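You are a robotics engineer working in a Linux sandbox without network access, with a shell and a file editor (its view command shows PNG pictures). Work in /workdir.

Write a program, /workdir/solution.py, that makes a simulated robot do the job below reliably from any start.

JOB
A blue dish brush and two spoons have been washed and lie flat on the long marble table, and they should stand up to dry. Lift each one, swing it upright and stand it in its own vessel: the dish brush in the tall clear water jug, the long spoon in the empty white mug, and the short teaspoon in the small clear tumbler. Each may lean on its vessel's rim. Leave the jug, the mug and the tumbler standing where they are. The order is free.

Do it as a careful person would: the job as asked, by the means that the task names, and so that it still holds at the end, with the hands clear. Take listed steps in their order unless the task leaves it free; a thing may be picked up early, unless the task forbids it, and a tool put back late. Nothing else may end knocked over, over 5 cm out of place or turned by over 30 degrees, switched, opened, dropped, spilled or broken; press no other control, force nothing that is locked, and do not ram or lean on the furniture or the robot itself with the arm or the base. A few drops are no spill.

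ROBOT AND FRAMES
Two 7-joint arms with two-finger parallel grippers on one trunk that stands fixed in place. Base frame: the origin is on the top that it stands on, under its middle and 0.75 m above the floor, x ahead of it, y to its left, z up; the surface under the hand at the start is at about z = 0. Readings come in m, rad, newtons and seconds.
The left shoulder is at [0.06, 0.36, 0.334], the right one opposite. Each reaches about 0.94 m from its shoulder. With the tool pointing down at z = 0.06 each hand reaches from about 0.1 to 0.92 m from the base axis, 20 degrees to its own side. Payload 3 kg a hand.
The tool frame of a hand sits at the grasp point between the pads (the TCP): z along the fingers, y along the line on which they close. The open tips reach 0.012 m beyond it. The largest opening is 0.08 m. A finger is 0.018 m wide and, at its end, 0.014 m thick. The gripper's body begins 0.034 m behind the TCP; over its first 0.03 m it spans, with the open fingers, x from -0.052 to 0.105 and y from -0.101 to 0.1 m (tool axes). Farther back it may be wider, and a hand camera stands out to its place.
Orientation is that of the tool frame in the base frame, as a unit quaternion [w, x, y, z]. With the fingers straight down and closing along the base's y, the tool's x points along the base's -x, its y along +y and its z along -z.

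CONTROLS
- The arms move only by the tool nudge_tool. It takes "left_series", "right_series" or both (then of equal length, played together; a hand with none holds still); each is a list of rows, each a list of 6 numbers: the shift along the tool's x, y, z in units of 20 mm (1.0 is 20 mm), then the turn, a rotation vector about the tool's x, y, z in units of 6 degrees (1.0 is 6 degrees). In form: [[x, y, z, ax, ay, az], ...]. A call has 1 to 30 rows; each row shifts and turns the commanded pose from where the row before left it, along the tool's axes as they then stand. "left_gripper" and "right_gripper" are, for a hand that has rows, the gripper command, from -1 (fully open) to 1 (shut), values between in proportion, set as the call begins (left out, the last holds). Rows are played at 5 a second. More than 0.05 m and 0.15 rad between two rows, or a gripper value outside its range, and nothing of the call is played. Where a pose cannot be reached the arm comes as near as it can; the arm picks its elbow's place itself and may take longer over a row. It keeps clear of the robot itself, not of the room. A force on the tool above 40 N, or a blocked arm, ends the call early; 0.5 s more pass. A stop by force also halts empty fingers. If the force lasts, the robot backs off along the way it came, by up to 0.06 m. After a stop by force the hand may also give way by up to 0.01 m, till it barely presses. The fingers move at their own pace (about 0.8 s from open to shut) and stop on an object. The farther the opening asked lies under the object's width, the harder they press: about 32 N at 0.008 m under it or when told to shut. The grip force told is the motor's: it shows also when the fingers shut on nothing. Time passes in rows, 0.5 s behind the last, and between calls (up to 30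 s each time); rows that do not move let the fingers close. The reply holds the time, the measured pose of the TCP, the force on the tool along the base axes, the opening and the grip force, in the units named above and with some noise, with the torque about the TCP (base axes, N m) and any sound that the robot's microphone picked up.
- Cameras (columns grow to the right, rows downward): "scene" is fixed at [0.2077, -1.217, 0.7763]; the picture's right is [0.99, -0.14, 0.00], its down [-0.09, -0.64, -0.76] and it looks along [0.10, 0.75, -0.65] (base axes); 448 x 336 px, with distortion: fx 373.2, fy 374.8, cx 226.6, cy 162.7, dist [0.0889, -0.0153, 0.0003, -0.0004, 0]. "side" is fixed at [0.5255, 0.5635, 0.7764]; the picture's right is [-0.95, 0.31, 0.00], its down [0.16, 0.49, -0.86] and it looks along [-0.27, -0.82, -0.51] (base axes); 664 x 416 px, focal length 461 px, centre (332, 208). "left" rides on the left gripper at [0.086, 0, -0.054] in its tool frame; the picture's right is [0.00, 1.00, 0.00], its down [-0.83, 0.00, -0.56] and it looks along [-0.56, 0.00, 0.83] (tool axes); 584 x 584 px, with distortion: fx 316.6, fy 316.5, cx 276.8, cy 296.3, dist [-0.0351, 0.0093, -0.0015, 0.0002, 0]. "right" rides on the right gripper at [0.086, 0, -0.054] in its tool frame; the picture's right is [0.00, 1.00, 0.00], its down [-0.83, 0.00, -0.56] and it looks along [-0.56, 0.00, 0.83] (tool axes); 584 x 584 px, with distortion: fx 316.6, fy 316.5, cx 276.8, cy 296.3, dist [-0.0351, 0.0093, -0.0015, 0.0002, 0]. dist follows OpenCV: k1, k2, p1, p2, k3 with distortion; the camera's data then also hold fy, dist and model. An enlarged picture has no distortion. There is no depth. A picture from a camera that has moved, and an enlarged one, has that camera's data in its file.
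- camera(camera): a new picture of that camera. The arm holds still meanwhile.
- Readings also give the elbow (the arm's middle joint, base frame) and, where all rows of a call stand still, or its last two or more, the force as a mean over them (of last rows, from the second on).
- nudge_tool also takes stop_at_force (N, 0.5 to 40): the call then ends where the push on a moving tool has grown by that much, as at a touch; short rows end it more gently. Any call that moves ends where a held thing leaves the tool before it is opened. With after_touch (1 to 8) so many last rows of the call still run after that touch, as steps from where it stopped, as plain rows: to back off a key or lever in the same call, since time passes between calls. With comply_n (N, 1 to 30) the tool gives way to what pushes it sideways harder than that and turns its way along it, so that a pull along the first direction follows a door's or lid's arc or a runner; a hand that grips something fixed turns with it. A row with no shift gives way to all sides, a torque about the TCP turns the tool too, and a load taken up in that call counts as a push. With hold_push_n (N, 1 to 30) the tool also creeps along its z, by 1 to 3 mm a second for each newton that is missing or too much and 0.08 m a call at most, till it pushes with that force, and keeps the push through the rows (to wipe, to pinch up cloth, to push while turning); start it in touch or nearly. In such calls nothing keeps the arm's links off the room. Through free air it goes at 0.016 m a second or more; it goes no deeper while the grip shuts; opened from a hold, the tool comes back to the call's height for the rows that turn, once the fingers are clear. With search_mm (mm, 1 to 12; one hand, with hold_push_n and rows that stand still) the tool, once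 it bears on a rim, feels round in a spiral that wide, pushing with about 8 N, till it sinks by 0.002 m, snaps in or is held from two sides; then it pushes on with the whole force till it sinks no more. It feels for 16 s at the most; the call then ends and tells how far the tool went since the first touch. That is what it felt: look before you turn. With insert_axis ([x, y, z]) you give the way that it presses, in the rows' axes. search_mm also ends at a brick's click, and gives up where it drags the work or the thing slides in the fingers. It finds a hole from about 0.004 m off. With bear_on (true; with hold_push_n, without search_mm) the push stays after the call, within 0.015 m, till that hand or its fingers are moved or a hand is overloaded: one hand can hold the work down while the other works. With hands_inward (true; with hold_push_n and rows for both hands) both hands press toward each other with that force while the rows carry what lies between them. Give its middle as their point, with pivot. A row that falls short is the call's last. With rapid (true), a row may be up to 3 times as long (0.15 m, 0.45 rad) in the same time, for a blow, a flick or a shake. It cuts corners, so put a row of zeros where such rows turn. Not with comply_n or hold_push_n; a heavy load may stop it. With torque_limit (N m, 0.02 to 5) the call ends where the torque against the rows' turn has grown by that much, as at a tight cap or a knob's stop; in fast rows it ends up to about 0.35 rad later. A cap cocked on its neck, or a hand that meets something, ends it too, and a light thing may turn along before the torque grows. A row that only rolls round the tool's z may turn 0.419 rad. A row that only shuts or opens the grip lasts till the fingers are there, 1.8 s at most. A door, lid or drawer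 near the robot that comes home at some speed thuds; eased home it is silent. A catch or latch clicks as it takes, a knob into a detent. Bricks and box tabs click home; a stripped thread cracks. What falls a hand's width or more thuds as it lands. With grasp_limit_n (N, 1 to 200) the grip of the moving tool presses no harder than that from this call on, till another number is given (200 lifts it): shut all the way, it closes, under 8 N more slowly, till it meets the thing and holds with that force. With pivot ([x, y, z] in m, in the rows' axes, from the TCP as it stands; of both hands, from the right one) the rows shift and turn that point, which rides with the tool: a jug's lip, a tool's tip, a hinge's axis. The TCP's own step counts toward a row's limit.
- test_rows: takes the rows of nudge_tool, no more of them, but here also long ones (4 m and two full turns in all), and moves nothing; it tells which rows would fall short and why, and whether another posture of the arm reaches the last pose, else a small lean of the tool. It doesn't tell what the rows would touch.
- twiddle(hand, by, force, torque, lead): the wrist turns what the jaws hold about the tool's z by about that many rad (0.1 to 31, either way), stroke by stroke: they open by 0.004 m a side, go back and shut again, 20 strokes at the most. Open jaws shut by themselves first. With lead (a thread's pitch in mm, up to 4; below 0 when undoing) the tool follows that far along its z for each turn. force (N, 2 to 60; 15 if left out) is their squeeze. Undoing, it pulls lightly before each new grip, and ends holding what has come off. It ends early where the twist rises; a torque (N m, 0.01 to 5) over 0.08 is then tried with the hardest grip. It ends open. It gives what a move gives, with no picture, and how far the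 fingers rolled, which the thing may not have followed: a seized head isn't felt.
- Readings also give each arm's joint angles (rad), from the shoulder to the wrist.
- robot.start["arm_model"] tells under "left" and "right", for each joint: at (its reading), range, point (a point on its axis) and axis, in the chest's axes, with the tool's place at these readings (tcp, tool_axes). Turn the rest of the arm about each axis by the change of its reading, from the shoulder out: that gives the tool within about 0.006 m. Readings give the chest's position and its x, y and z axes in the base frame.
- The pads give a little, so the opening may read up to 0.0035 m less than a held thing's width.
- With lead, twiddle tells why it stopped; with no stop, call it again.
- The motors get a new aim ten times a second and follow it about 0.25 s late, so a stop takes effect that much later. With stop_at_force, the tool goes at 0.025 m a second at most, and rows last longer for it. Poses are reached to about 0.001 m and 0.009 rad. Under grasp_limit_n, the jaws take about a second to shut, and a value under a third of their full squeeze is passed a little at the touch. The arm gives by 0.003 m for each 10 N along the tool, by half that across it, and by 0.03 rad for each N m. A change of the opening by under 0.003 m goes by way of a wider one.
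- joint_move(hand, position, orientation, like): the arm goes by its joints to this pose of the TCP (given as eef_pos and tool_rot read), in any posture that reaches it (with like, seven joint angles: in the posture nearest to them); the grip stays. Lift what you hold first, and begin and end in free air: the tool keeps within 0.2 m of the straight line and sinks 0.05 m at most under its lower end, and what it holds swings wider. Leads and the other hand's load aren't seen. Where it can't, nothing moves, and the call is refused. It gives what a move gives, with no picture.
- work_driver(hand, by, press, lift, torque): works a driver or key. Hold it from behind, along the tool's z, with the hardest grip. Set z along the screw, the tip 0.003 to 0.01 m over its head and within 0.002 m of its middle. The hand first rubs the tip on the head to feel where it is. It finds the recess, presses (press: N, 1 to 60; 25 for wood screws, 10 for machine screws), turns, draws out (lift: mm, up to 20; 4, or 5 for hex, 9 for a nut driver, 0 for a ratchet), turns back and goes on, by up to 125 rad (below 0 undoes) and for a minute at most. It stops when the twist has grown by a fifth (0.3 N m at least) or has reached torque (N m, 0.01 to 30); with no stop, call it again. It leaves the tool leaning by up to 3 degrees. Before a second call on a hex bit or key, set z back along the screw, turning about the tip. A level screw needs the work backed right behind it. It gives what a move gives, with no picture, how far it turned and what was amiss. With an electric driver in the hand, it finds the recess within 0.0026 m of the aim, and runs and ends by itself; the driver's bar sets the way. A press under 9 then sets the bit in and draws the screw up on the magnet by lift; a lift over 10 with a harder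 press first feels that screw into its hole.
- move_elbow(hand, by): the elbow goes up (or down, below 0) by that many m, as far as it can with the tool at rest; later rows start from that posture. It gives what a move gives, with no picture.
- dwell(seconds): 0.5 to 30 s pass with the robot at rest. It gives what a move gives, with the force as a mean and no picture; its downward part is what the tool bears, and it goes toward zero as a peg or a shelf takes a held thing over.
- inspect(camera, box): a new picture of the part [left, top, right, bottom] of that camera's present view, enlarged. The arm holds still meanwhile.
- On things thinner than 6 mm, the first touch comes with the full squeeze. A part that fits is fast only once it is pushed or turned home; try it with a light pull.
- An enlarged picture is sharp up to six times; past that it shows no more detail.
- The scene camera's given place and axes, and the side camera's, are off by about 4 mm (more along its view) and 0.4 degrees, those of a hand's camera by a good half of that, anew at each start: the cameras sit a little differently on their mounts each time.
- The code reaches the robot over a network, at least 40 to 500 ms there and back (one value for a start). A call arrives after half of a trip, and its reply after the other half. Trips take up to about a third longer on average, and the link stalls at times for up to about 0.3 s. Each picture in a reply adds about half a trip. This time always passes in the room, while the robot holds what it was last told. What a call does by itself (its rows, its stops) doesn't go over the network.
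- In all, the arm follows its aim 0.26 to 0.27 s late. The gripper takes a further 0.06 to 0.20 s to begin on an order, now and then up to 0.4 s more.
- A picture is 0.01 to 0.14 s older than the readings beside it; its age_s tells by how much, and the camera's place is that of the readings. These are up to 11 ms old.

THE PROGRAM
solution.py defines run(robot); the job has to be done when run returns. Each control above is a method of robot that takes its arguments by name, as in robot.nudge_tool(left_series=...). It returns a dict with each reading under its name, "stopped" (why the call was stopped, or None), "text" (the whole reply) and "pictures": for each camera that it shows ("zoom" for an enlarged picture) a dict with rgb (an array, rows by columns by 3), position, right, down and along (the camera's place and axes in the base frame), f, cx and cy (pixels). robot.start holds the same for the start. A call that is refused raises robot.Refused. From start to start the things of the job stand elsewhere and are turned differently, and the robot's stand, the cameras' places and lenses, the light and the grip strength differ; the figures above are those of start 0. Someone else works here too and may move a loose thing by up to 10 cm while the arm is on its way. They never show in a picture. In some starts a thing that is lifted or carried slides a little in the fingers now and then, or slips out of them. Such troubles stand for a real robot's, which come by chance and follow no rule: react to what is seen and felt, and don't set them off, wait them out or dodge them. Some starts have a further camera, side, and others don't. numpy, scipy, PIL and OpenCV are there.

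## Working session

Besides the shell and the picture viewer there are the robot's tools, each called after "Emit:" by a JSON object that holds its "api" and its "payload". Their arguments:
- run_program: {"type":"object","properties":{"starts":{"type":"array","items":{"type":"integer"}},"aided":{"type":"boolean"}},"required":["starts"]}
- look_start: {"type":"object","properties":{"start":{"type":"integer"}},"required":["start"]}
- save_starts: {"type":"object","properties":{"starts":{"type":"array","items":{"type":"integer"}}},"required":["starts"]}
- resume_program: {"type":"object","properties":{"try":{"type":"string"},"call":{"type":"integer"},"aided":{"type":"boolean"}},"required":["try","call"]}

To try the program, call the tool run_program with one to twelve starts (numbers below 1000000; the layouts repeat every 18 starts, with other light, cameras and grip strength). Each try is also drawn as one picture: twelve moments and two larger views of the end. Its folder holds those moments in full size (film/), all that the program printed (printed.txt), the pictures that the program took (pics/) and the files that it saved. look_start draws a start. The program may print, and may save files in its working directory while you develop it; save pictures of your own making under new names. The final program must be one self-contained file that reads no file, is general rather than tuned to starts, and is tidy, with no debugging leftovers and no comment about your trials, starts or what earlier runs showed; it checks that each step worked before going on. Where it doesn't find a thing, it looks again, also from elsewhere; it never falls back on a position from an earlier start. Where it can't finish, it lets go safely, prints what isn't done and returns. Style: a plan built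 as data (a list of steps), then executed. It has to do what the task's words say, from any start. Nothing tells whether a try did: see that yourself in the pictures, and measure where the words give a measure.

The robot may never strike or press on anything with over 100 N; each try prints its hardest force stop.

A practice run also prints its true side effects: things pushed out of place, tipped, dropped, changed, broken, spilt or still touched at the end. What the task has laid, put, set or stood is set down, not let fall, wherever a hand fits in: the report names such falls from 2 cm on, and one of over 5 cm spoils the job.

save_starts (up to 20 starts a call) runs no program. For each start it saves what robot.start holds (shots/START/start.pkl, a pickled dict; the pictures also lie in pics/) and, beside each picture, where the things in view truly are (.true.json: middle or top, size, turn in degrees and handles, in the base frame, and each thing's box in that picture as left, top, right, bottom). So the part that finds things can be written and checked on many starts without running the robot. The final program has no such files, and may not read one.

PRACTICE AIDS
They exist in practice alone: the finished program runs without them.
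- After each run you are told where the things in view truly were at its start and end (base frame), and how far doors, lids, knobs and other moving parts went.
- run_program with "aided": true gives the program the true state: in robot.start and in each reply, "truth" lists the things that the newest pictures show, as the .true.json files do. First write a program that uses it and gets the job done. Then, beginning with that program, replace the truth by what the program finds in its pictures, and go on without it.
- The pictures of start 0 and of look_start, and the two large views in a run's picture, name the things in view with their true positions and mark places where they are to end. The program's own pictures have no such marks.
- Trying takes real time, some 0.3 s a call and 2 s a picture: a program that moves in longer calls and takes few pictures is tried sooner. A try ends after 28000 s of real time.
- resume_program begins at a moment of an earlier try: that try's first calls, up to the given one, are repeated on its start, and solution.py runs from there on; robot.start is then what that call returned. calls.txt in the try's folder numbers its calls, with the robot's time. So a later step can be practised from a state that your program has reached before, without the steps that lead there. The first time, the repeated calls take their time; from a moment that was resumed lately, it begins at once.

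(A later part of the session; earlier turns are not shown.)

```bash
cd /workdir && sed -n 1,270p src/job.py
```

```text
# ---------------------------------------------------------------- the job
FOLDED = np.array([0, -0.7, 0, 2.25, 0, 1.55, 0])
EMPTY = 0.0006
BRINK = 0.13  # nothing is lifted nearer to the table's edge than this
Pick = namedtuple('Pick', 'cost arm grasp way')
Goal = namedtuple('Goal', 'cost spot skims')
Shift = namedtuple('Shift', 'cost pick way spot skims')


class Scene:
    """What is known of the things, and the ways that it leaves the arms."""

    def __init__(self, rig):
        self.rig, self.table, self.clutter = rig, None, []
        self.spots, self.stood, self.failed = {}, {}, {arm: [] for arm in OTHER}
        self.arms, self.parks, self.arm, self.held = [], {}, None, None

    def solids(self, without):
        found = [solid for name, spot in self.spots.items() if name not in without for solid in solids_of(name, spot)]
        return found + self.clutter + list(self.stood.values())

    def space(self, arm, without=(), width=None, load=None):
        other = self.rig.q(OTHER[arm]) if arm == self.arm else self.parks[OTHER[arm]]
        return Space(arm, self.rig.q(arm), other, self.table, self.solids(without), width or self.rig.width(arm), load, self.failed[arm])

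    def choose_parks(self):
        """Ranks the arms by their nearness to the work, and finds each a posture out of the way."""
        work = self.table.place([0, -0.25])
        self.arms = sorted(OTHER, key=lambda arm: np.linalg.norm(SHOULDER * MIRROR[arm] - work))
        for self.arm in self.arms:
            q = FOLDED + np.outer(np.linspace(-2.6, 2.6, 27), np.eye(7)[0])
            places = ball_places(self.arm, q, BALLS[BALLS[:, 0] >= 2])[..., :2]
            away = np.min([np.linalg.norm(places - point[:2], axis=-1) for point in (work, 0 * UP)], (0, 2)) - 0.02 * np.abs(q[:, 0]) + 1
            self.parks[self.arm] = q[np.argmax(np.where(self.space(self.arm).gap(q, TRAVEL) > 0, away, 0))]

    def picks(self, arm, name, grasps, height, most):
        """Ways for an arm to come down on a utensil with one of these grasps, best first."""
        space = self.space(arm, [name], UTENSILS[name].opening)
        options = descents(space, name, self.spots[name], grasps, height)
        return [Pick(way.cost, arm, options[way.index][2], way) for way in clear_ways(space, options, CLOSE, most=most)]

    def inset(self, name, spot):
        return self.table.inset(spot.centre + np.outer([-0.35, 0.35], length_of(name) * heading(spot.yaw))).min()

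    def lifting_pick(self, able, name):
        picks = (pick for arm, grasps in able.items() for pick in self.picks(arm, name, grasps, lift_height(name), 18))
        return next((pick for pick in picks if pick.cost < 10), None)

    def placing(self, arm, name, seat, onward=False):
        """The best way for an arm to stand a utensil in its vessel, with its stance, or None. Onward: from where the hand is."""
        vessel, centre, space = VESSELS[HOMES[name]], self.spots[HOMES[name]].centre, self.space(arm, [name], UTENSILS[name].opening)
        options = [(placing_path(seat_hold(name, seat), vessel, stance, centre), cost, stance) for stance, cost in stances(name, vessel, centre, self.table.bounds)]
        if onward:
            aim = self.rig.aim[arm]
            options = [([aim, *path[1:]], cost + 30 * apart(aim, path[0]), stance) for path, cost, stance in options if apart(aim, path[0]) < 0.04]
        ways = clear_ways(space, options, CLOSE / (1 + onward), space.q if onward else None)
        return (ways[0], options[ways[0].index][2]) if ways else None

    def able_grips(self, name):
        """The arms and the places on its handle by which a utensil can be stood in its vessel."""
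        return ((arm, back) for arm in self.arms for back in UTENSILS[name].grips
                if self.placing(arm, name, seat_of(name, lifting_grasps(name)[0]._replace(back=back))))

    def able_grasps(self, name):
        grips = list(self.able_grips(name))
        return {arm: [grasp for grasp in lifting_grasps(name) if (arm, grasp.back) in grips] for arm, _ in grips}

    def bars(self, name):
        """Whether this utensil, once it stands, would leave no way to the vessel of another."""
        others = [other for other in HOMES if other != name and other not in self.stood and any(self.able_grips(other))]
        self.stood[name] = stood_solid(name, VESSELS[HOMES[name]], self.spots[HOMES[name]].centre)
        barred = not all(any(self.able_grips(other)) for other in others)
        del self.stood[name]
        return barred

    def clearance(self, name, moves, turns):
        """For moves of a lying utensil: its gap to all else along the way, and the room for a hand over it at the end."""
        here, share, along = self.spots[name], np.linspace(0, 1, 13)[:, None, None], sections(name, 7)[0][:, :1]
        points = (here.centre + share * moves)[:, :, None] + along * heading(here.yaw + share[..., 0] * turns)[:, :, None]
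        clear = np.min([block_distance(points, solid) for solid in self.solids([name, self.held])] + [self.table.inset(points) + 0.01]
                       + [rod_distance(points, *MAST[3][:2]) - MAST[3][2]], (0, 3))
        return clear, np.min([rod_distance(points[-1] + 0.09 * UP, a, b) - radius for a, b, radius in FEET + MAST[2:]], (0, 2))

    def free_spots(self, able, name):
        """Clear spots round a utensil; those where one of these arms could lift it are the cheapest."""
        here = self.spots[name]
        moves = np.vstack([0 * UP] + [ring(far, 12 if far < 0.15 else 20) for far in (0.04, 0.08, 0.12, 0.17, 0.23, 0.31)])
        moves, turns = np.repeat(moves, 15, 0), np.tile(np.radians(np.arange(-175, 176, 25)), len(moves))
        clear, room = self.clearance(name, moves, turns)
        usable = np.flatnonzero((clear[-1] > 0.03) & (room > -0.01))
        costs = 8 * np.linalg.norm(moves, axis=1) + 0.7 * np.abs(turns) + 40 * np.clip(0.06 - np.minimum(clear[-1], room + 0.02), 0, 0.1)
        skims = clear.min(0) >= np.minimum(clear[0] - 0.002, 0.028)
        goals = [Goal(costs[i] + 3 * (not skims[i]), here._replace(centre=here.centre + moves[i], yaw=here.yaw + turns[i]), skims[i]) for i in usable]
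        costs = np.array([goal.cost for goal in goals])
        totals = np.full(len(goals), np.inf)
        for arm, grasps in able.items():
            paths = [plumb_path(name, grasps[0], goal.spot, lift_height(name)) for goal in goals]
            for way in clear_ways(self.space(arm, [name], UTENSILS[name].opening), list(zip(paths, costs + 2 * self.arms.index(arm))), 0.012, most=80):
                totals[way.index] = min(totals[way.index], way.cost)
        brink = np.array([np.interp(self.inset(name, goal.spot), [0, BRINK, BRINK + 0.01, BRINK + 0.06], [16, 6, 1, 0]) for goal in goals])
        places = np.c_[8 * moves, 0.7 * heading(turns)][usable]
        onward = (2 * cross_distance(places, places) + totals - costs + brink).min(1, initial=20)
        totals = np.where(np.isfinite(totals), totals, 25 + 0.5 * costs + onward) + brink
        return [goals[i]._replace(cost=totals[i]) for i in np.argsort(totals)[:150]]

    def layings(self, arm, name, grasp, goals, height):
        """Ways for an arm that holds a utensil in this grasp to lay it at one of these goals."""
        options = [(plumb_path(name, grasp, goal.spot, height), goal.cost) for goal in goals]
        return clear_ways(self.space(arm, [name], UTENSILS[name].opening), options, CLOSE, most=1)

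    def shifting(self, able, name):
        """A pick anywhere on a utensil, and a way to take it to a better spot: skimming the table if it can be."""
        picks = [pick._replace(cost=pick.cost + 2 * rank) for rank, arm in enumerate(self.arms)
                 for pick in self.picks(arm, name, shifting_grasps(name), HOVER, 120)]
        kinds = {}
        for pick in sorted(picks, key=lambda pick: pick.cost):
            kinds.setdefault((pick.arm, *np.round(pick.way.first / 1.2), round(pick.grasp.tilt * 2), round(pick.grasp.back / 0.04)), pick)
        goals = [goal for goal in self.free_spots(able, name) if apart(lying(goal.spot), lying(self.spots[name])) > 0.008]
        near, options = [goal for goal in goals if goal.skims], []
        for pick in list(kinds.values())[:25] if goals else []:
            if any(shift.cost < pick.cost + goals[0].cost + 1 for shift in options):
                break
            skims = [(skim_path(pick.way.poses[-1], grasp_hold(name, settled(pick.grasp)), goal.spot), goal.cost) for goal in near]
            ways = clear_ways(self.space(pick.arm, [name], UTENSILS[name].opening), skims, CLOSE, pick.way.last, 1)
            options += [Shift(pick.cost + way.cost, pick, way, near[way.index].spot, True) for way in ways]
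            if 0.38 < pick.grasp.back / length_of(name) < 0.5 and abs(pick.grasp.skew) < 0.3:
                ways = self.layings(pick.arm, name, pick.grasp, goals, 1.5 * HOVER)
                options += [Shift(pick.cost + way.cost + 6, pick, way, goals[way.index].spot, False) for way in ways]
        return min(options, key=lambda shift: shift.cost, default=None)

    def pulls(self, name):
        """Straight moves that take a utensil into the open without touching other things, with their costs."""
        moves = np.vstack([ring(far, 16) for far in (0.08, 0.12, 0.16)])
        clear, room = self.clearance(name, moves, np.zeros(len(moves)))
        costs = 40 * (np.clip(0.08 - clear[-1], 0, 1) + np.clip(0.1 - room, 0, 1)) + 10 * np.linalg.norm(moves, axis=1)
        return [(moves[i], costs[i]) for i in np.argsort(costs) if clear[:, i].min() > min(clear[0, i] - 0.003, 0.022) and room[i] > -0.01]

    def dragging(self, name):
        """An arm and a way for it to draw a utensil into the open with one fingertip, or None."""
        options, pulls = [], self.pulls(name)[:6]
        for arm in self.arms:
            space = self.space(arm, [name], WIDE_OPEN)
            drags = [(drag_path(pose, move), cost) for pose in pressings(space, name, self.spots[name], self.rig.rng) for move, cost in pulls]
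            options += [(way, arm) for way in clear_ways(space, drags, CLOSE)]
        return min(options, key=lambda option: option[0].cost, default=None)

    def raking(self, name, seat):
        """A way for the working arm to draw a utensil into the open with the head of the brush that it holds, or None."""
        spot, hold = self.spots[name], seat_hold(RAKE, seat)
        pulls = [(move, cost + 4 * (unit(move) @ heading(spot.yaw)) ** 2) for move, cost in self.pulls(name) if abs(unit(move) @ heading(spot.yaw)) < 0.7]
        rakes = [(rake_path(hold, spot, move, *np.radians([turn, slope, roll])), cost + abs(turn) / 25 + (65 - slope) / 15 + abs(roll) / 60)
                 for (move, cost), turn, slope, roll in product(pulls[:8], (0, -25, 25, -50, 50), (65, 55, 45), (0, -40, 40, -90, 90, 180))]
        return next(iter(clear_ways(self.space(self.arm, [name, RAKE], load=load_of(RAKE, seat)), rakes, 2 * CLOSE)), None)

    def seen_from(self, q, cells):
        """How well the working hand's camera sees each cell of the table in each posture."""
        axes, origins = link_frames(self.arm, q)
        eye = origins[:, 7] + axes[:, 7] @ CAMERA_PLACE
        ray = cells - eye[:, None]
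        local, far = ray @ (axes[:, 7] @ CAMERA_AXES), np.linalg.norm(ray, axis=-1)
        across, down = local[..., 0] / np.maximum(local[..., 2], 1e-3), local[..., 1] / np.maximum(local[..., 2], 1e-3)
        inside = (np.abs(across) < 0.78) & (down > -0.8) & (down < np.where(np.abs(across) < 0.25, 0.55, 0.2))
        arms = [np.c_[ball_places(OTHER[self.arm], self.rig.q(OTHER[self.arm]), BALLS)[0], BALLS[:, 4]], BASES]
        own = BALLS[BALLS[:, 0] <= 4]
        for k, places in enumerate(ball_places(self.arm, q, own)):
            balls = np.vstack(arms + [np.c_[places, own[:, 4]]])
            offset = balls[:, :3] - eye[k]
            along = np.clip(unit(ray[k]) @ offset.T, 0, far[k][:, None])
            inside[k] &= (dot(offset, offset) - 2 * along * (unit(ray[k]) @ offset.T) + along ** 2 > balls[:, 3] ** 2).all(1)
        return inside * np.clip((0.8 - far) / 0.3, 0, 1) * np.clip(4 * (-ray[..., 2] / far - 0.6), 0, 1)

    def lookout(self, space, cells, need):
        """The posture from which the hand camera sees most of the cells that need a look, and how well it sees each."""
        rng, count = self.rig.rng, 500
        target = cells[rng.choice(len(cells), count, p=need / need.sum())]
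        eye = target + np.c_[rng.normal(0, 0.09, (count, 2)), rng.uniform(0.34, 0.5, count)]
        rot, pos = camera_pose(eye, target + np.c_[rng.normal(0, 0.06, (count, 2)), np.zeros(count)], heading(rng.uniform(0, 2 * np.pi, count)))
        q = postures(self.arm, rot, pos, ROLLS).reshape(count, -1, 7)
        effort = np.where(slack(q) > 0.2, np.linalg.norm(q - space.q, axis=-1), np.inf)
        q, effort = q[np.arange(count), effort.argmin(1)], effort.min(1)
        keep = np.argsort(effort)[:min(250, np.isfinite(effort).sum())]
        keep = keep[space.gap(q[keep], TRAVEL) > 0]
        if not len(keep):
            raise Setback('there is no place to look from')
        seen = self.seen_from(q[keep], cells)
        best = np.argmax(seen @ need / (1 + 0.12 * effort[keep]))
        return q[keep[best]], seen[best]


class Job:
    """The steps of the job. Each checks what it did, and raises a Setback if that is not as planned."""

    def __init__(self, robot):
        self.rig, self.eyes = Rig(robot), Eyes(robot)
        self.scene = Scene(self.rig)
        self.seat = self.pick = self.stance = None
        self.retreat, self.doubted, self.put_off, self.stuck = [], set(), Counter(), set()

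    # ------------------------------------------------------------ moving
    @property
    def arm(self):
        return self.scene.arm

    @property
    def held(self):
        return self.scene.held

    def space(self):
        return self.scene.space(self.arm, [self.held], load=load_of(self.held, self.seat) if self.held else None)

    def use(self, arm):
        """Makes this the working arm, with the other one folded away."""
        self.scene.arm = OTHER[arm]
        if np.abs(self.rig.q(self.arm) - self.scene.parks[self.arm]).max() > 0.2:
            self.travel(self.scene.parks[self.arm])
        self.scene.arm = arm

    def travel(self, q):
        self.rig.travel(self.space(), q, self.check)

    def move(self, poses, step=0.02, **options):
        self.check(self.rig.slide(self.arm, poses, step, **options))

    def check(self, stopped=None):
        """What was held has to be in the hand still, and a move has to have come to its end."""
        if self.held and (self.rig.width(self.arm) < EMPTY or 'left the tool' in (self.rig.state['stopped'] or '')):
            name, self.scene.held = self.held, None
            self.doubted.add(name)
            self.scene.spots[name] = self.scene.spots[name]._replace(centre=self.rig.pose(self.arm)[1] * [1, 1, 0])
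            raise Setback(f'the {name} slipped out of the fingers')
        if stopped:
            raise Setback(f'the {self.arm} hand did not get through: {stopped}')

    def feel_down(self, pose, early, late):
        """Lowers the tool to this pose and on till it touches; tells how far above the pose that was, or None."""
        before = np.inf
        for high, step in ((early, 0.005), (-late, 0.0015)):
            while self.rig.slide(self.arm, [shifted(pose, high * UP)], step, stop_at_force=3):
                self.check()
                height = self.rig.pose(self.arm)[1][2] - pose[1][2]
                if abs(height) < 0.0015 or height > before - 0.0015:
                    return height
                before = height
        return None

    def back_off(self):
        """Takes the hand back along its way in, from where it now is; straight up if there is none."""
        poses, self.retreat = self.retreat, []
        height = self.rig.aim[self.arm][1][2]
        poses = [shifted(self.rig.aim[self.arm], HOVER * UP)] if poses is None else [pose for pose in poses if pose[1][2] > height]
        if poses:
            self.move(poses, 0.015)

    def let_go(self, opening):
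        self.scene.held = None
        self.rig.grip(self.arm, opening)
        self.back_off()

    # ------------------------------------------------------------ looking
    def look(self):
        return self.eyes.sight(self.rig.picture(self.arm), self.arm, self.rig.state)

    def go_and_look(self, cells, need):
        """Takes the hand camera to where it sees most of the cells that need a look, and lessens their need."""
        q, seen = self.scene.lookout(self.space(), cells, need)
        self.travel(q)
        need *= 1 - 0.7 * seen
        return self.look()

    def survey(self):
```

```bash
cd /workdir && sed -n 270,522p src/job.py
```

```text
    def survey(self):
        """Finds the table, the things of the job and what else stands in the way."""
        scene = self.scene
        sights = [self.eyes.sight(picture, camera, self.rig.state) for camera, picture in self.rig.state['pictures'].items()]
        scene.table = find_table(sights)
        scene.clutter = [block(scene.table.place([0.18, 0]), 0.24, 0, Table.HALF - [0.18, 0])]
        scene.choose_parks()
        self.use(scene.arms[0])
        cells = scene.table.cells(0.05)
        need = np.interp(scene.table.local(cells)[:, 1], [0.1, 0.35], [1, 0.1])
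        for count in range(6):
            sights.append(self.go_and_look(cells, need))
        scene.table = find_table(sights)
        scene.clutter = self.eyes.boxes(sights, scene.table) + [block(scene.table.place([0.16, 0.5]), 0.27, 0, (0.22, 0.22))]
        for name in [*UTENSILS, *VESSELS]:
            scene.spots[name] = self.eyes.find(name, sights, scene.table)

    def search(self, name):
        """Looks for a thing anew, first round where it last was."""
        cells = self.scene.table.cells(0.04)
        last = self.scene.spots[name].centre
        need = 0.01 + np.exp(-np.linalg.norm(cells - last, axis=1) ** 2 / 0.03)
        sights = [self.go_and_look(cells, need) for _ in range(2)]
        self.scene.spots[name] = self.eyes.find(name, sights, self.scene.table)
        self.doubted.discard(name)

    def recheck(self, name, sight, tolerance):
        """A thing has to be where it was; tells the small move from where it was thought to be."""
        old, new = self.scene.spots[name], self.eyes.refind(name, sight, self.scene.spots[name])
        self.scene.spots[name] = new or old
        if new is None or np.linalg.norm(new.centre - old.centre) > tolerance or (name in UTENSILS and np.cos(new.yaw - old.yaw) < 0.985):
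            self.doubted.add(name)
            raise Setback(f'the {name} is not where it was')
        return compose(lying(new), inverse(lying(old))) if name in UTENSILS else new.centre - old.centre

    def measure_seat(self, sight):
        seat = self.eyes.seat(self.held, sight, self.rig.pose(self.arm), self.seat)
        if seat is None:
            raise Setback(f'the {self.held} is not seen in the hand')
        self.seat = seat

    # ------------------------------------------------------------ handling
    def follow_up(self, way, onward=()):
        self.scene.failed[self.arm].append(way.first)
        self.travel(way.first)
        if not self.rig.reaches(self.arm, [*way.poses, *onward]):
            raise Setback(f'the {self.arm} hand cannot follow its way')

    def approach(self, arm, way, opening, onward=()):
        """Takes the opened hand to the start of a way that it can follow. Till a grip succeeds, the posture counts as a poor one."""
        self.use(arm)
        self.rig.grip(arm, opening)
        self.follow_up(way, onward)

    def take(self, name, pick, onward=()):
        """Goes down to a lying utensil and grips it."""
        poses = pick.way.poses
        self.approach(pick.arm, pick.way, UTENSILS[name].opening, onward)
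        if apart(poses[0], poses[2]) > 0.02:
            self.recheck(name, self.look(), 0.02)
            self.retreat = poses[:1]
            self.move(poses[1:3])
        change = self.recheck(name, self.look(), 0.015)
        poses = [compose(change, pose) for pose in poses]
        self.retreat = poses[-2::-1]
        self.move(poses[2:5], 0.005, stop_at_force=4)
        touch = self.feel_down(poses[-1], 0.003, 0)
        self.doubted.add(name)
        if touch is not None and touch > 0.0025:
            raise Setback(f'the fingers came down on something beside the {name}')
        self.recheck(name, self.look(), 0.008)
        self.rig.grip(self.arm, 0)
        note('width', self.rig.width(self.arm), touch)
        if self.rig.width(self.arm) < EMPTY:
            raise Setback(f'the fingers shut beside the {name}')
        self.scene.failed[self.arm].pop()
        self.doubted.discard(name)
        self.scene.held, self.seat = name, seat_of(name, pick.grasp)

    def lay(self, way, spot, slope=0.0):
        """Lays the held utensil at a spot; where it slopes, its low end first."""
        name, rest = self.held, way.poses[-1]
        self.travel(way.first)
        reach = length_of(name) - self.seat.back
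        arc = [reach * (np.sin(angle) * UP + (1 - np.cos(angle)) * heading(spot.yaw)) for angle in np.linspace(slope, 0, 5)]
        self.rig.slide(self.arm, [shifted(rest, by + 0.002 * UP) for by in [arc[0] + 0.03 * UP, *arc]], 0.005, stop_at_force=8)
        self.scene.spots[name], self.retreat = spot, way.poses[-2::-1]
        self.let_go(UTENSILS[name].opening)

    def drag(self, name, way, arm):
        """Sets a fingertip on a utensil that cannot be gripped where it lies, and draws it out."""
        note('drag', arm, name, way.cost, way.poses[3][1], way.poses[3][0][2], way.poses[-2][1] - way.poses[3][1])
        self.approach(arm, way, WIDE_OPEN)
        change = self.recheck(name, self.look(), 0.015)
        _, near, above, press, _, end, clear = (compose(change, pose) for pose in way.poses)
        self.retreat = [near, clear]
        self.move([near, above], 0.01)
        touch = self.feel_down(press, 0.004, 0.015)
        note('touch', touch)
        self.doubted.add(name)
        if touch is None:
            raise Setback(f'the fingertip did not come down on the {name}')
        self.retreat = None
        self.move([shifted(pose, (touch - 0.001) * UP) for pose in (press, end)], 0.005, stop_at_force=15)
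        self.retreat = [clear]
        self.back_off()

    def shift(self, name, shift):
        """Grips a utensil and lays it at a better spot."""
        note('shift', shift.pick.arm, name, shift.pick.grasp, 'skim' if shift.skims else 'HIGH', shift.spot, shift.cost)
        path = shift.way.poses
        self.take(name, shift.pick, path[1:-3:2] if shift.skims else [])
        if shift.skims:
            self.retreat = None
            self.move([shifted(self.rig.aim[self.arm], SKIM * UP), *path[1:-3]], 0.012)
            self.rig.slide(self.arm, path[-3:-2], 0.002, stop_at_force=3)
            self.scene.spots[name], self.retreat = shift.spot, path[-2:]
            self.let_go(UTENSILS[name].opening)
        else:
            self.back_off()
            self.lay(shift.way, shift.spot)
        self.recheck(name, self.look(), 0.03)

    def make_room(self, name, vessel):
        """Finds a way to grip a utensil near its handle's end, moving it first to where there is one."""
        self.stuck.discard(name)
        if self.put_off[name] < 4 and self.scene.bars(name):
            self.put_off[name] += 1
            raise NoRoom(f'the {name} would stand in the way of another')
        for _ in range(6):
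            for thing in sorted(self.doubted):
                self.search(thing)
            able = self.scene.able_grasps(name)
            if not able:
                raise NoRoom(f'neither hand can get over the {vessel}')
            self.pick = self.scene.lifting_pick(able, name)
            if self.pick and self.scene.inset(name, self.scene.spots[name]) > BRINK:
                return
            shift = self.scene.shifting(able, name)
            if self.pick and not (shift and shift.skims and self.scene.inset(name, shift.spot) > self.scene.inset(name, self.scene.spots[name]) + 0.02):
                return
            if shift and shift.cost > 24 and not self.put_off[name]:
                self.put_off[name] += 1
                raise NoRoom(f'the {name} is better left till there is more room')
            if shift and shift.pick.cost < 12:
                self.shift(name, shift)
            elif drag := self.scene.dragging(name):
                self.drag(name, *drag)
            else:
                self.stuck.add(name)
                break
        raise NoRoom(f'there is no room to lift the {name}')

    def lift(self, name, vessel):
        """Grips a utensil near its handle's end and raises it."""
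        note('lift', self.pick.arm, name, self.pick.grasp, self.pick.cost)
        self.take(name, self.pick)
        self.back_off()
        self.measure_seat(self.look())

    def rake(self, *_):
        """With the head of the held brush, draws out whatever lies where no finger gets at it."""
        for name in sorted(self.stuck - {RAKE}):
            for _ in range(4):
                way = self.scene.raking(name, self.seat)
                if not way:
                    break
                note('rake', self.arm, name, way.cost, way.poses[2][1], way.poses[2][0][2], way.poses[-2][1] - way.poses[2][1])
                self.follow_up(way)
                self.recheck(name, self.look(), 0.015)
                self.doubted.add(name)
                self.retreat = None
                self.move(way.poses[1:], 0.007, stop_at_force=6)
                self.retreat = []
                self.search(name)
                if self.scene.clearance(name, np.zeros((1, 3)), np.zeros(1))[1][0] > 0.03:
                    break
            self.stuck.discard(name)

    def path(self, vessel):
        return placing_path(seat_hold(self.held, self.seat), VESSELS[vessel], self.stance, self.scene.spots[vessel].centre)

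    def bring(self, name, vessel):
        """Carries the held utensil to above its vessel, and makes sure of both."""
        for _ in range(4):
            if vessel in self.doubted:
                self.search(vessel)
            found = self.scene.placing(self.arm, name, self.seat)
            if not found:
                raise Setback(f'there is no room for the hand over the {vessel}')
            note('place', found[0].cost)
            self.scene.failed[self.arm].append(found[0].first)
            self.travel(found[0].first)
            sight = self.look()
            self.measure_seat(sight)
            self.recheck(vessel, sight, 0.15)
            found = self.scene.placing(self.arm, name, self.seat, onward=True)
            if found and self.rig.reaches(self.arm, found[0].poses[1:]):
                self.stance = found[1]
                return
        raise Setback(f'the {name} cannot be brought in line with the {vessel}')

    def lower(self, name, vessel):
        """Swings the held utensil upright and lets it down onto the vessel's floor."""
        _, over, inside, floor, *_ = self.path(vessel)
        self.move([over])
        self.retreat = [over]
        if self.feel_down(inside, 0, 0) is not None:
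            raise Setback(f'the {name} met something at the rim of the {vessel}')
        self.recheck(vessel, self.look(), 0.01)
        touch = self.feel_down(floor, 0.01, 0.015)
        note('floor', touch)
        self.check()
        if touch is None:
            raise Setback(f'the {name} did not meet the floor of the {vessel}')
        self.seat = self.seat._replace(back=self.seat.back - touch - 0.001)

    def release(self, name, vessel):
        """Leans the utensil toward the rim and leaves it there."""
        *_, floor, leaning, half, clear = self.path(vessel)
        self.move([floor])
        self.rig.slide(self.arm, [leaning], 0.005, stop_at_force=3)
        self.retreat = [half, clear]
        del self.scene.spots[name]
        self.scene.stood[name] = stood_solid(name, VESSELS[vessel], self.scene.spots[vessel].centre)
        self.let_go(UTENSILS[name].opening)
        self.look()

    def put_down(self):
        """Lays the held utensil on a free part of the table."""
        name, (back, pitch, *_) = self.held, self.seat
        side = 1 if pitch > -np.pi / 4 else -1
        grasp = Grasp(0, back, min(np.pi / 2 - side * pitch, np.pi / 4), side, 0.0)
        goals = self.scene.free_spots(self.scene.able_grasps(name), name)
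        ways = self.scene.layings(self.arm, name, grasp, goals, 1.5 * HOVER if balanced(name, back) else lift_height(name))
        if not ways:
            raise Setback(f'there is no room to put the {name} down')
        self.lay(ways[0], goals[ways[0].index].spot, np.pi / 2 - grasp.tilt - side * pitch)
        self.doubted.add(name)

    def recover(self, keep):
        """Gets the hand clear after a setback; what it holds is kept if it is this thing, or else put down."""
        if self.held and self.rig.pose(self.arm)[1][2] > HOVER and (self.retreat is not None):
            self.rig.grip(self.arm, 0)
            self.back_off()
            if self.held != keep or balanced(self.held, self.seat.back):
                self.put_down()
        else:
            if self.held:
                self.doubted.add(self.held)
            self.let_go(max(self.rig.width(self.arm), min(self.rig.width(self.arm) + 0.024, UTENSILS[RAKE].opening)))
```

```bash
cd /workdir && cat p0.py p7.py p10.py mock.py ds.py ed.py keep.sh rl.py v1.py nt.sh
```

```text
import sys,time
from ds import *
globals().update(src('kin','cam','body','rig','things','plan','room','sight','shapes','eyes'))
def sights_of(S,why='survey'): return [Sight(s['picture'],s['camera'],s['state']) for s in S if why in s['why'] and 'look' in s['why']]
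ALL=sorted(os.listdir('/workdir/data'))
def tspot(t):
    a=np.radians(t['yaw']); return Spot(np.array(t['centre'])*[1,1,0]-heading(a)*{'water jug':0.025,'mug':0.017}.get(t['name'],0),a)
def crop(v,pts,pad=12,size=320,lines=(),gain=True):
    p=v.project(pts); c=(p.min(0)+p.max(0))/2; h=np.ptp(p,axis=0).max()/2+pad; k=size/(2*h)
    M=np.array([[k,0,size/2-k*c[0]],[0,k,size/2-k*c[1]]])
    im=cv2.warpAffine(bright(v.rgb) if gain else v.rgb,M,(size,size),flags=cv2.INTER_CUBIC)
    for col,l in lines:
        for q in v.project(np.reshape(l,(-1,3)))@M[:,:2].T+M[:,2]: cv2.circle(im,tuple(np.round(q*16).astype(int).tolist()),14,col,-1,cv2.LINE_AA,4)
    return im
rng=np.random.default_rng(0)
def poses(x): return turned(UP,x[:,2]),np.c_[x[:,:2],0*x[:,0]]
def fit1(v,name,sp,spread=(0.003,0.003,0.03)):
    x=climb(lambda x:agreement(v,name,*poses(x))[0],np.r_[sp.centre[:2],sp.yaw],np.array(spread),rng,6,100)[0]
    return x,[a[0] for a in agreement(v,name,*poses(x[None]))]
def corners(v,name,rot,pos): return edges_at(v,name,rot,pos)[0][0]
def spose(s):
    st=s['state']; a=s['camera']; return Rotation.from_quat(np.roll(st[a+'_tool_rot'],-1)).as_matrix(),np.array(st[a+'_eef_pos'])
def true_seat(name,t,pose,old):
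    from scipy.optimize import least_squares
    R,p=pose; c=R.T@(t['centre']-p); h=R.T@(t['handles'][0]-p)
    cx,cz,hu,hz={'spoon':(-0.0014,0.009,-0.026,0.008),'teaspoon':(-0.001,0.007,-0.019,0.007),'dish brush':(0,0.02,-0.065,0.013)}[name]
    def miss(x):
        H=seated(name,Seat(x[0],x[1],0,0,old.pivot+[x[2],0,0])); return np.r_[H[1]+H[0]@[cx,0,cz]-c,H[1]+H[0]@[hu+cx,0,hz]-h,0.3*x[2]]
    x=least_squares(miss,[old.back,old.pitch,0]).x
    return Seat(x[0],x[1],0.,0.,old.pivot+[x[2],0,0])
from p0 import *
for d in (sys.argv[2:] or ALL[int(sys.argv[1])::2]):
    S=load(d); ss=[s for s in S if 'survey' in s['why'] and s['camera'] in OTHER]
    V=[Sight(s['picture'],s['camera'],s['state']) for s in ss]; T=find_table(V+[Sight(s['picture'],s['camera'],s['state']) for s in S[:4] if s['camera'] not in OTHER])
    c=T.place(np.array([[-0.38,-0.7],[0.38,0.28]]))[:,:2]; out=[]; t0=time.time(); known=[]; ts=0
    for name in ['dish brush','water jug','tumbler','mug','spoon','teaspoon']:
        tr=tspot(ss[-1]['truth'][name]) if name in ss[-1]['truth'] else tspot(S[-1]['truth'][name])
        free=lambda cells: np.min([block_distance(cells,k) for k in known]+[T.inset(cells)+0.03],0)>0.004
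        t1=time.time(); seeds=likely_spots(name,V,c.min(0),c.max(0),free,16); ts+=time.time()-t1
        M=sorted([(match(name,V,s,rng,1),i) for i,s in enumerate(seeds)],key=lambda m:-m[0].quality)[:4]
        I=[i for _,i in M]; M=[match(name,V,m.spot,rng,4) for m,_ in M]
        known+=solids_of(name,tr)
        ok=[np.linalg.norm(m.spot.centre-tr.centre)<0.012 and (name not in UTENSILS or np.cos(m.spot.yaw-tr.yaw)>0.98) for m in M]
        good=[(m,i) for i,m,o in zip(I,M,ok) if o]; bad=[m for m in M if np.linalg.norm(m.spot.centre-tr.centre)>0.06]
        b=max(bad,key=lambda m:m.quality,default=Match(0,0,0))
        if good:
            m,i=max(good,key=lambda g:g[0].quality); e=np.linalg.norm(m.spot.centre-tr.centre)*1000
            txt='#%d %.2f/%.1f e%.0f'%(i,m.quality,m.view,e)+('' if name in('mug','tumbler') else ',%.0f'%((np.degrees(m.spot.yaw-tr.yaw)+180)%360-180))
        else: m=match(name,V,tr,rng,4); txt='MISS(%.2f/%.1f)'%(m.quality,m.view)
        out.append('%s%s f%.2f/%.1f'%('!' if not ok[np.argmax([m.quality for m in M])] else '',txt,b.quality,b.view))
    print(d,'|'.join('%-27s'%o.replace('0.','.') for o in out),'%.0f/%.0fs'%(ts,time.time()-t0),flush=True)
from p0 import *
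ds=[d for d in ALL if d.startswith(sys.argv[2] if len(sys.argv)>2 else '028')]
for d in ds[int(sys.argv[1])::2]:
    out={}
    for s in load(d):
        if s['why'][1] not in('lift','bring'): continue
        name=s['task']; pose=spose(s); t=s['truth'][name]
        if np.linalg.norm(t['centre']-pose[1])>0.13: continue
        g=lifting_grasps(name)[0]; ts=true_seat(name,t,pose,seat_of(name,g)); back=min(UTENSILS[name].grips,key=lambda b:abs(b-ts.back))
        old=seat_of(name,g._replace(back=back)); ts=true_seat(name,t,pose,old)
        v=Sight(s['picture'],s['camera'],s['state']); t0=time.time(); se,q=seat_seen(name,v,pose,s['state'][s['camera']+'_grip_width'],old,rng)
        tip=section(name,0.9*length_of(name))[0]; A,B=seated(name,se),seated(name,ts); e=(A[1]+A[0]@tip-B[1]-B[0]@tip)@B[0]*1000
        out.setdefault(name,[]).append('%s%d q%.2f p%.0f%+.0f r%.0f e(%.0f %.0f %.0f)'%(s['why'][1][0],int(s['id'].split(':')[1]),q,np.degrees(ts.pitch),np.degrees(se.pitch-ts.pitch),np.degrees(se.roll),*e))
    for n,o in out.items(): print(n[:5],d,' | '.join(o).replace('q0.','q.'),flush=True)
print('t',time.time()-t0)
import os; os.environ['OMP_NUM_THREADS']=os.environ['OPENBLAS_NUM_THREADS']='1'
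from lay import *
import sys,time,io,contextlib,traceback
G=src('kin','cam','body','rig','things','plan','room','sight','dev','job','main'); globals().update(G)
TY={0:-.08,1:-.18,2:.03,3:.22,4:.27,5:.12,6:-.18,7:.02,8:.12,9:.13,10:.22,11:.23,12:-.08,13:.02,14:.12,15:-.08,16:-.18,17:-.08}
class Mock:
    class Refused(Exception): pass
    def __init__(s,k,seed=None):
        s.start=start(k); s.st={a:b for a,b in s.start.items() if a not in('pictures','text')}; s.W=layout(G,k)[0]; s.held=None; s.n=0; s.calls={}; s.done={}
        w=WALL.get(k,0.67); s.table=Table([w-0.38*np.sign(w),TY[k]])
        if seed is not None:
            rng=np.random.default_rng(seed*100+k)
            for n in rng.choice(list(s.W),2,replace=False):
                for _ in range(200):
                    sp=Spot(s.W[n].centre+heading(rng.uniform(0,7))*rng.uniform(0.04,0.1),s.W[n].yaw+rng.uniform(-.3,.3))
                    pts=np.array([sp.centre+heading(sp.yaw)*p[0] for p in sections(n,9)[0]]) if n in UTENSILS else sp.centre[None]; r=0.02 if n in UTENSILS else VESSELS[n].outer+0.005
                    sol=[x for m in s.W if m!=n for x in solids_of(m,s.W[m])]+Eyes.boxes(None,0,s.table)+[block((0,0),1,0.045),block((.06,.36),1,0.06),block((.06,-.36),1,0.06)]
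                    if min(block_distance(pts,x).min() for x in sol)>r and s.table.inset(pts).min()>r: s.W[n]=sp;break
    def setq(s,arm,q):
        R,p=tool_pose(arm,q); s.st[arm+'_joint angles']=list(q); s.st[arm+'_eef_pos']=list(p); s.st[arm+'_tool_rot']=list(np.roll(Rotation.from_matrix(R).as_quat(),1))
    def rep(s,k,stopped=None): s.calls[k]=s.calls.get(k,0)+1; return dict(s.st,stopped=stopped,text='')
    def joint_move(s,hand,position,orientation,like): s.setq(hand,np.array(like)); return s.rep('j')
    def play(s,arm,rows,guard=False):
        q=np.array(s.st[arm+'_joint angles']); R,p=tool_pose(arm,q)
        for r in rows:
            p=p+R@np.array(r[:3])*0.02; R=R@Rotation.from_rotvec(np.array(r[3:])*np.radians(6)).as_matrix()
            q2=follow(arm,q[None],R[None],p[None])[0]
            if not slack(q2)>0: return q,'short'
            q0,q=q,q2
            if guard==3 and s.held and s.held[2]:
                n,H,_=s.held; T=compose((R,p),inverse(H)); v=dict(zip(UTENSILS,VESSELS))[n]
                if (T[1]+T[0]@section(n,length_of(n))[0])[2]<VESSELS[v].floor-0.0005 and r[2]!=0 and (R@r[:3])[2]<-0.9*np.linalg.norm(r[:3]): return q0,'as much as was asked'
        return q,None
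    def test_rows(s,**kw):
        (k,rows),=kw.items(); return {'text':'fall short' if s.play(k[:-7],rows)[1] else ''}
    def nudge_tool(s,**kw):
        arm='left' if 'left_series' in kw else 'right'; g=kw.get(arm+'_gripper'); pose=tool_pose(arm,np.array(s.st[arm+'_joint angles']))
        if g is not None and not (g==1 and s.held):
            s.st[arm+'_grip_width']=0.04*(1-g)
            if g==1:
                for n in UTENSILS:
                    if n not in s.W: continue
                    H=compose(inverse(lying(s.W[n])),pose); pts=sections(n,100)[0]; d=np.linalg.norm(pts-H[1],axis=1)
                    if d.min()<0.034:
                        back=d.argmin()/99*length_of(n); hang=0.012<back<{'spoon':0.066,'teaspoon':0.041,'dish brush':0.033}[n] and 0.6<H[0][0,2]<0.8
                        a=np.arctan2(H[0][0,1],-H[0][1,1]) if H[0][1,1]<0 else np.arctan2(-H[0][0,1],H[0][1,1]); c=pts[d.argmin()]; T=turned(UP,-a); H=compose((T,c-T@c),H); H=(H[0],H[1]*[1,0,1])
                        s.held=[n,H,None]; s.back=back; s.canhang=hang; s.st[arm+'_grip_width']=0.01
            elif s.held:
                n,H,hung=s.held; T=compose(pose,inverse(H)); s.held=None
                if hung: s.done[n]=T; del s.W[n]
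                else: s.W[n]=Spot(T[1]*[1,1,0],np.arctan2(T[0][1,0],T[0][0,0]))
        q,why=s.play(arm,kw[arm+'_series'],kw.get('stop_at_force'))
        if s.st[arm+'_grip_width']>.07 and kw.get('stop_at_force')==3 and len(kw[arm+'_series'])>5: why='as much as was asked'; q=np.array(s.st[arm+'_joint angles'])
        if kw.get('stop_at_force')==15:
            n=min(UTENSILS,key=lambda n:np.linalg.norm(s.W[n].centre-pose[1]) if n in s.W else 9); s.W[n]=s.W[n]._replace(centre=s.W[n].centre+(tool_pose(arm,q)[1]-pose[1])*[1,1,0])
        if kw.get('stop_at_force')==6:
            n=min(['spoon','teaspoon'],key=lambda n:np.linalg.norm(s.W[n].centre-pose[1]) if n in s.W else 9); s.raked=getattr(s,'raked',None) or (n,s.W[n].centre.copy(),pose[1].copy()); d=(tool_pose(arm,q)[1]-s.raked[2])*[1,1,0]
            s.W[n]=s.W[n]._replace(centre=s.raked[1]+2.1*d)
        else: s.raked=None
        s.setq(arm,q)
        if s.held and not s.held[2] and s.canhang and s.st[arm+'_eef_pos'][2]>0.09:
            s.seat=seat_of(s.held[0],Grasp(0,s.back,np.arcsin(s.held[1][0][0,2]),1,0))
            s.held[1:]=seat_hold(s.held[0],s.seat),True
        return s.rep('n',why if why!='short' else None)
    def camera(s,camera): s.rep('c'); return {'pictures':{camera:None}}
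class Eyes:
    def __init__(s,robot): s.r=robot
    def sight(s,*a): return None
    def boxes(s,sights,table): return [block(table.place([0.12,-0.02]),0.095,0,(0.116,0.066),np.radians(-93)),block(table.place([0.295,0.05]),0.095,0,(0.116,0.066),np.radians(-88))]
    def find(s,name,*a): return s.r.W[name]
    refind=find
    def seat(s,name,*a): return s.r.seat
_route=Space.route
def route(s,a,b,m,l,rng):
    t=time.time(); r=_route(s,a,b,m,l,rng); G['RT'].append(('+' if r else '-')+{0:'a',0.06:'b'}.get(l,'c')+('%d'%(time.time()-t) if time.time()-t>3 else '')); return r
Space.route=route
if __name__=='__main__':
    verbose='-v' in sys.argv
    for a in sys.argv[1:]:
        if a=='-v': continue
        G['RT']=[]; k,*seed=map(int,a.split(':')); r=Mock(k,*seed); G['Eyes']=Eyes; G['spy']=lambda r:r; G['find_table']=lambda s:r.table; LOG['t0']=t0=time.time(); LOG['loud']=1
        out=io.StringIO()
        with contextlib.redirect_stdout(sys.stdout if verbose else out):
            try: G['run'](r)
            except Exception: print('CRASH',traceback.format_exc()[-150:].replace(chr(10),' '))
        L=out.getvalue().split('\n'); o=out.getvalue()
        print(a,''.join(G['RT']).replace('+a+','++').replace('+a+','++'),'done',len(r.done),r.calls,'%ds'%(time.time()-t0),' | '.join(' '.join(l.split()[3:]).replace('dish brush','brush').split('Spot')[0][:52] for l in L if '] shift' in l or '] drag' in l or '] rake' in l),sorted(set(l.split('] ')[-1] for l in L if 'SETBACK' in l or 'NOT' in l)),o[o.index('CRASH'):] if 'CRASH' in o else '',flush=True)
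from tl import *
def load(d):
    S=pickle.load(open(f'/workdir/data/{d}/sights.pkl','rb'))
    for i,s in enumerate(S):
        s['picture']['rgb']=cv2.imread(f'/workdir/data/{d}/s{i:03d}.png')[...,::-1].copy(); s['id']=f'{d}:{i}'
    return S
def label(im,t):
    im=np.ascontiguousarray(im); cv2.putText(im,t,(4,22),0,0.7,(0,255,255),2); return im
def bright(im): return np.clip((im/np.percentile(im,99))**0.75*255,0,255).astype(np.uint8)
def sub(f,a,b,n=1):
    s=open('/workdir/src/'+f.removesuffix('.py')+'.py').read(); assert s.count(a)>=1,(f,a); open('/workdir/src/'+f.removesuffix('.py')+'.py','w').write(s.replace(a,b) if n==0 else s.replace(a,b,n))
def cut(f,a,b,new):
    """replace from the start of a up to the start of b"""
    s=open('/workdir/src/'+f.removesuffix('.py')+'.py').read(); i=s.index(a); j=s.index(b,i+1) if b else len(s); open('/workdir/src/'+f.removesuffix('.py')+'.py','w').write(s[:i]+new+s[j:])
#!/bin/bash
# keep.sh RUN : copy saved pictures of all starts of a run
for d in /workdir/runs/$1_start*; do s=${d##*start}; mkdir -p /workdir/data/$1_$s; cp $d/s[0-9][0-9][0-9].png $d/sights.pkl /workdir/data/$1_$s/ 2>/dev/null; done
import json,sys,numpy as np
np.set_printoptions(precision=3,suppress=True,linewidth=220)
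d,a,b=sys.argv[1],int(sys.argv[2]),int(sys.argv[3]); names=sys.argv[4:]
for l in open(f'runs/{d}/log.jsonl'):
    e=json.loads(l)
    if not a<=e['n']<=b: continue
    if 'refused' in e: print(e['n'],e['call'],'REFUSED',e['refused']); continue
    r=e['reply']; kw=e['kw']
    arm=kw.get('hand') or kw.get('camera') or ('left' if 'left_series' in kw else 'right')
    s=f"{e['n']} {e['call'][:6]} {arm[0]} "
    if arm+'_series' in kw: s+=f"rows {len(kw[arm+'_series'])} g {kw.get(arm+'_gripper')} f {kw.get('stop_at_force')} "
    if arm+'_eef_pos' in r: s+=f"t {r['time']} p {np.array(r[arm+'_eef_pos'])} w {r[arm+'_grip_width']} ff {r[arm+'_finger_force']} F {r[arm+'_force']} q {np.round(r[arm+'_joint angles'],2).tolist() if '-q' in names else ''}"
    if r.get('stopped'): s+=' STOP '+r['stopped'][:70]
    for k in r:
        if 'sound' in k or 'heard' in k: s+=f' {k}={r[k]}'
    print(s)
    for t in r.get('truth',[]):
        if t['name'] in names: print('      ',t['name'],t['centre'],'yaw',t['yaw'],'tilt',t['tilt'],{k:v for k,v in t.items() if k not in('name','centre','yaw','tilt','handles','box','size')} or '')
import sys
from ds import *
S=load(sys.argv[1]); 
if len(sys.argv)==2:
    for i,s in enumerate(S): print(i,s['camera'],s['why'][:3],s['task'])
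else:
    idx=[int(a) for a in sys.argv[2:]]
    show(grid([label(S[i]['picture']['rgb'].copy(),str(i)) for i in idx],2 if len(idx)<=4 else 3,584 if len(idx)<=4 else 430))
#!/bin/bash
# nt.sh RUN_startN ... : compact notes (max 70 lines each; N=.. to change)
for d in "$@"; do echo "== $d"; grep -v '^\[[0-9]* [0-9]*s\] --' runs/$d/notes.txt | grep -v REFUSED | sed -E 's/Spot\(centre=array\(//; s/, +0\. +\]\), yaw=np.float64\(([-0-9]*\.[0-9]{2})[0-9]*\)\)/] \1/; s/ [0-9]+s\]/]/; s/\] place ([0-9.]*) .*/] place \1/; s/dish brush/brush/; s/stopped (in row [0-9]+ )?\((left|right) hand\): /\1/; s/; the commanded.*//; s/SETBACK/!!/' | awk '{k=$0; sub(/^\[[0-9]*\] /,"",k); if(k!=p)print; p=k}' | cut -c1-110 | head -${N:-70}; done
```

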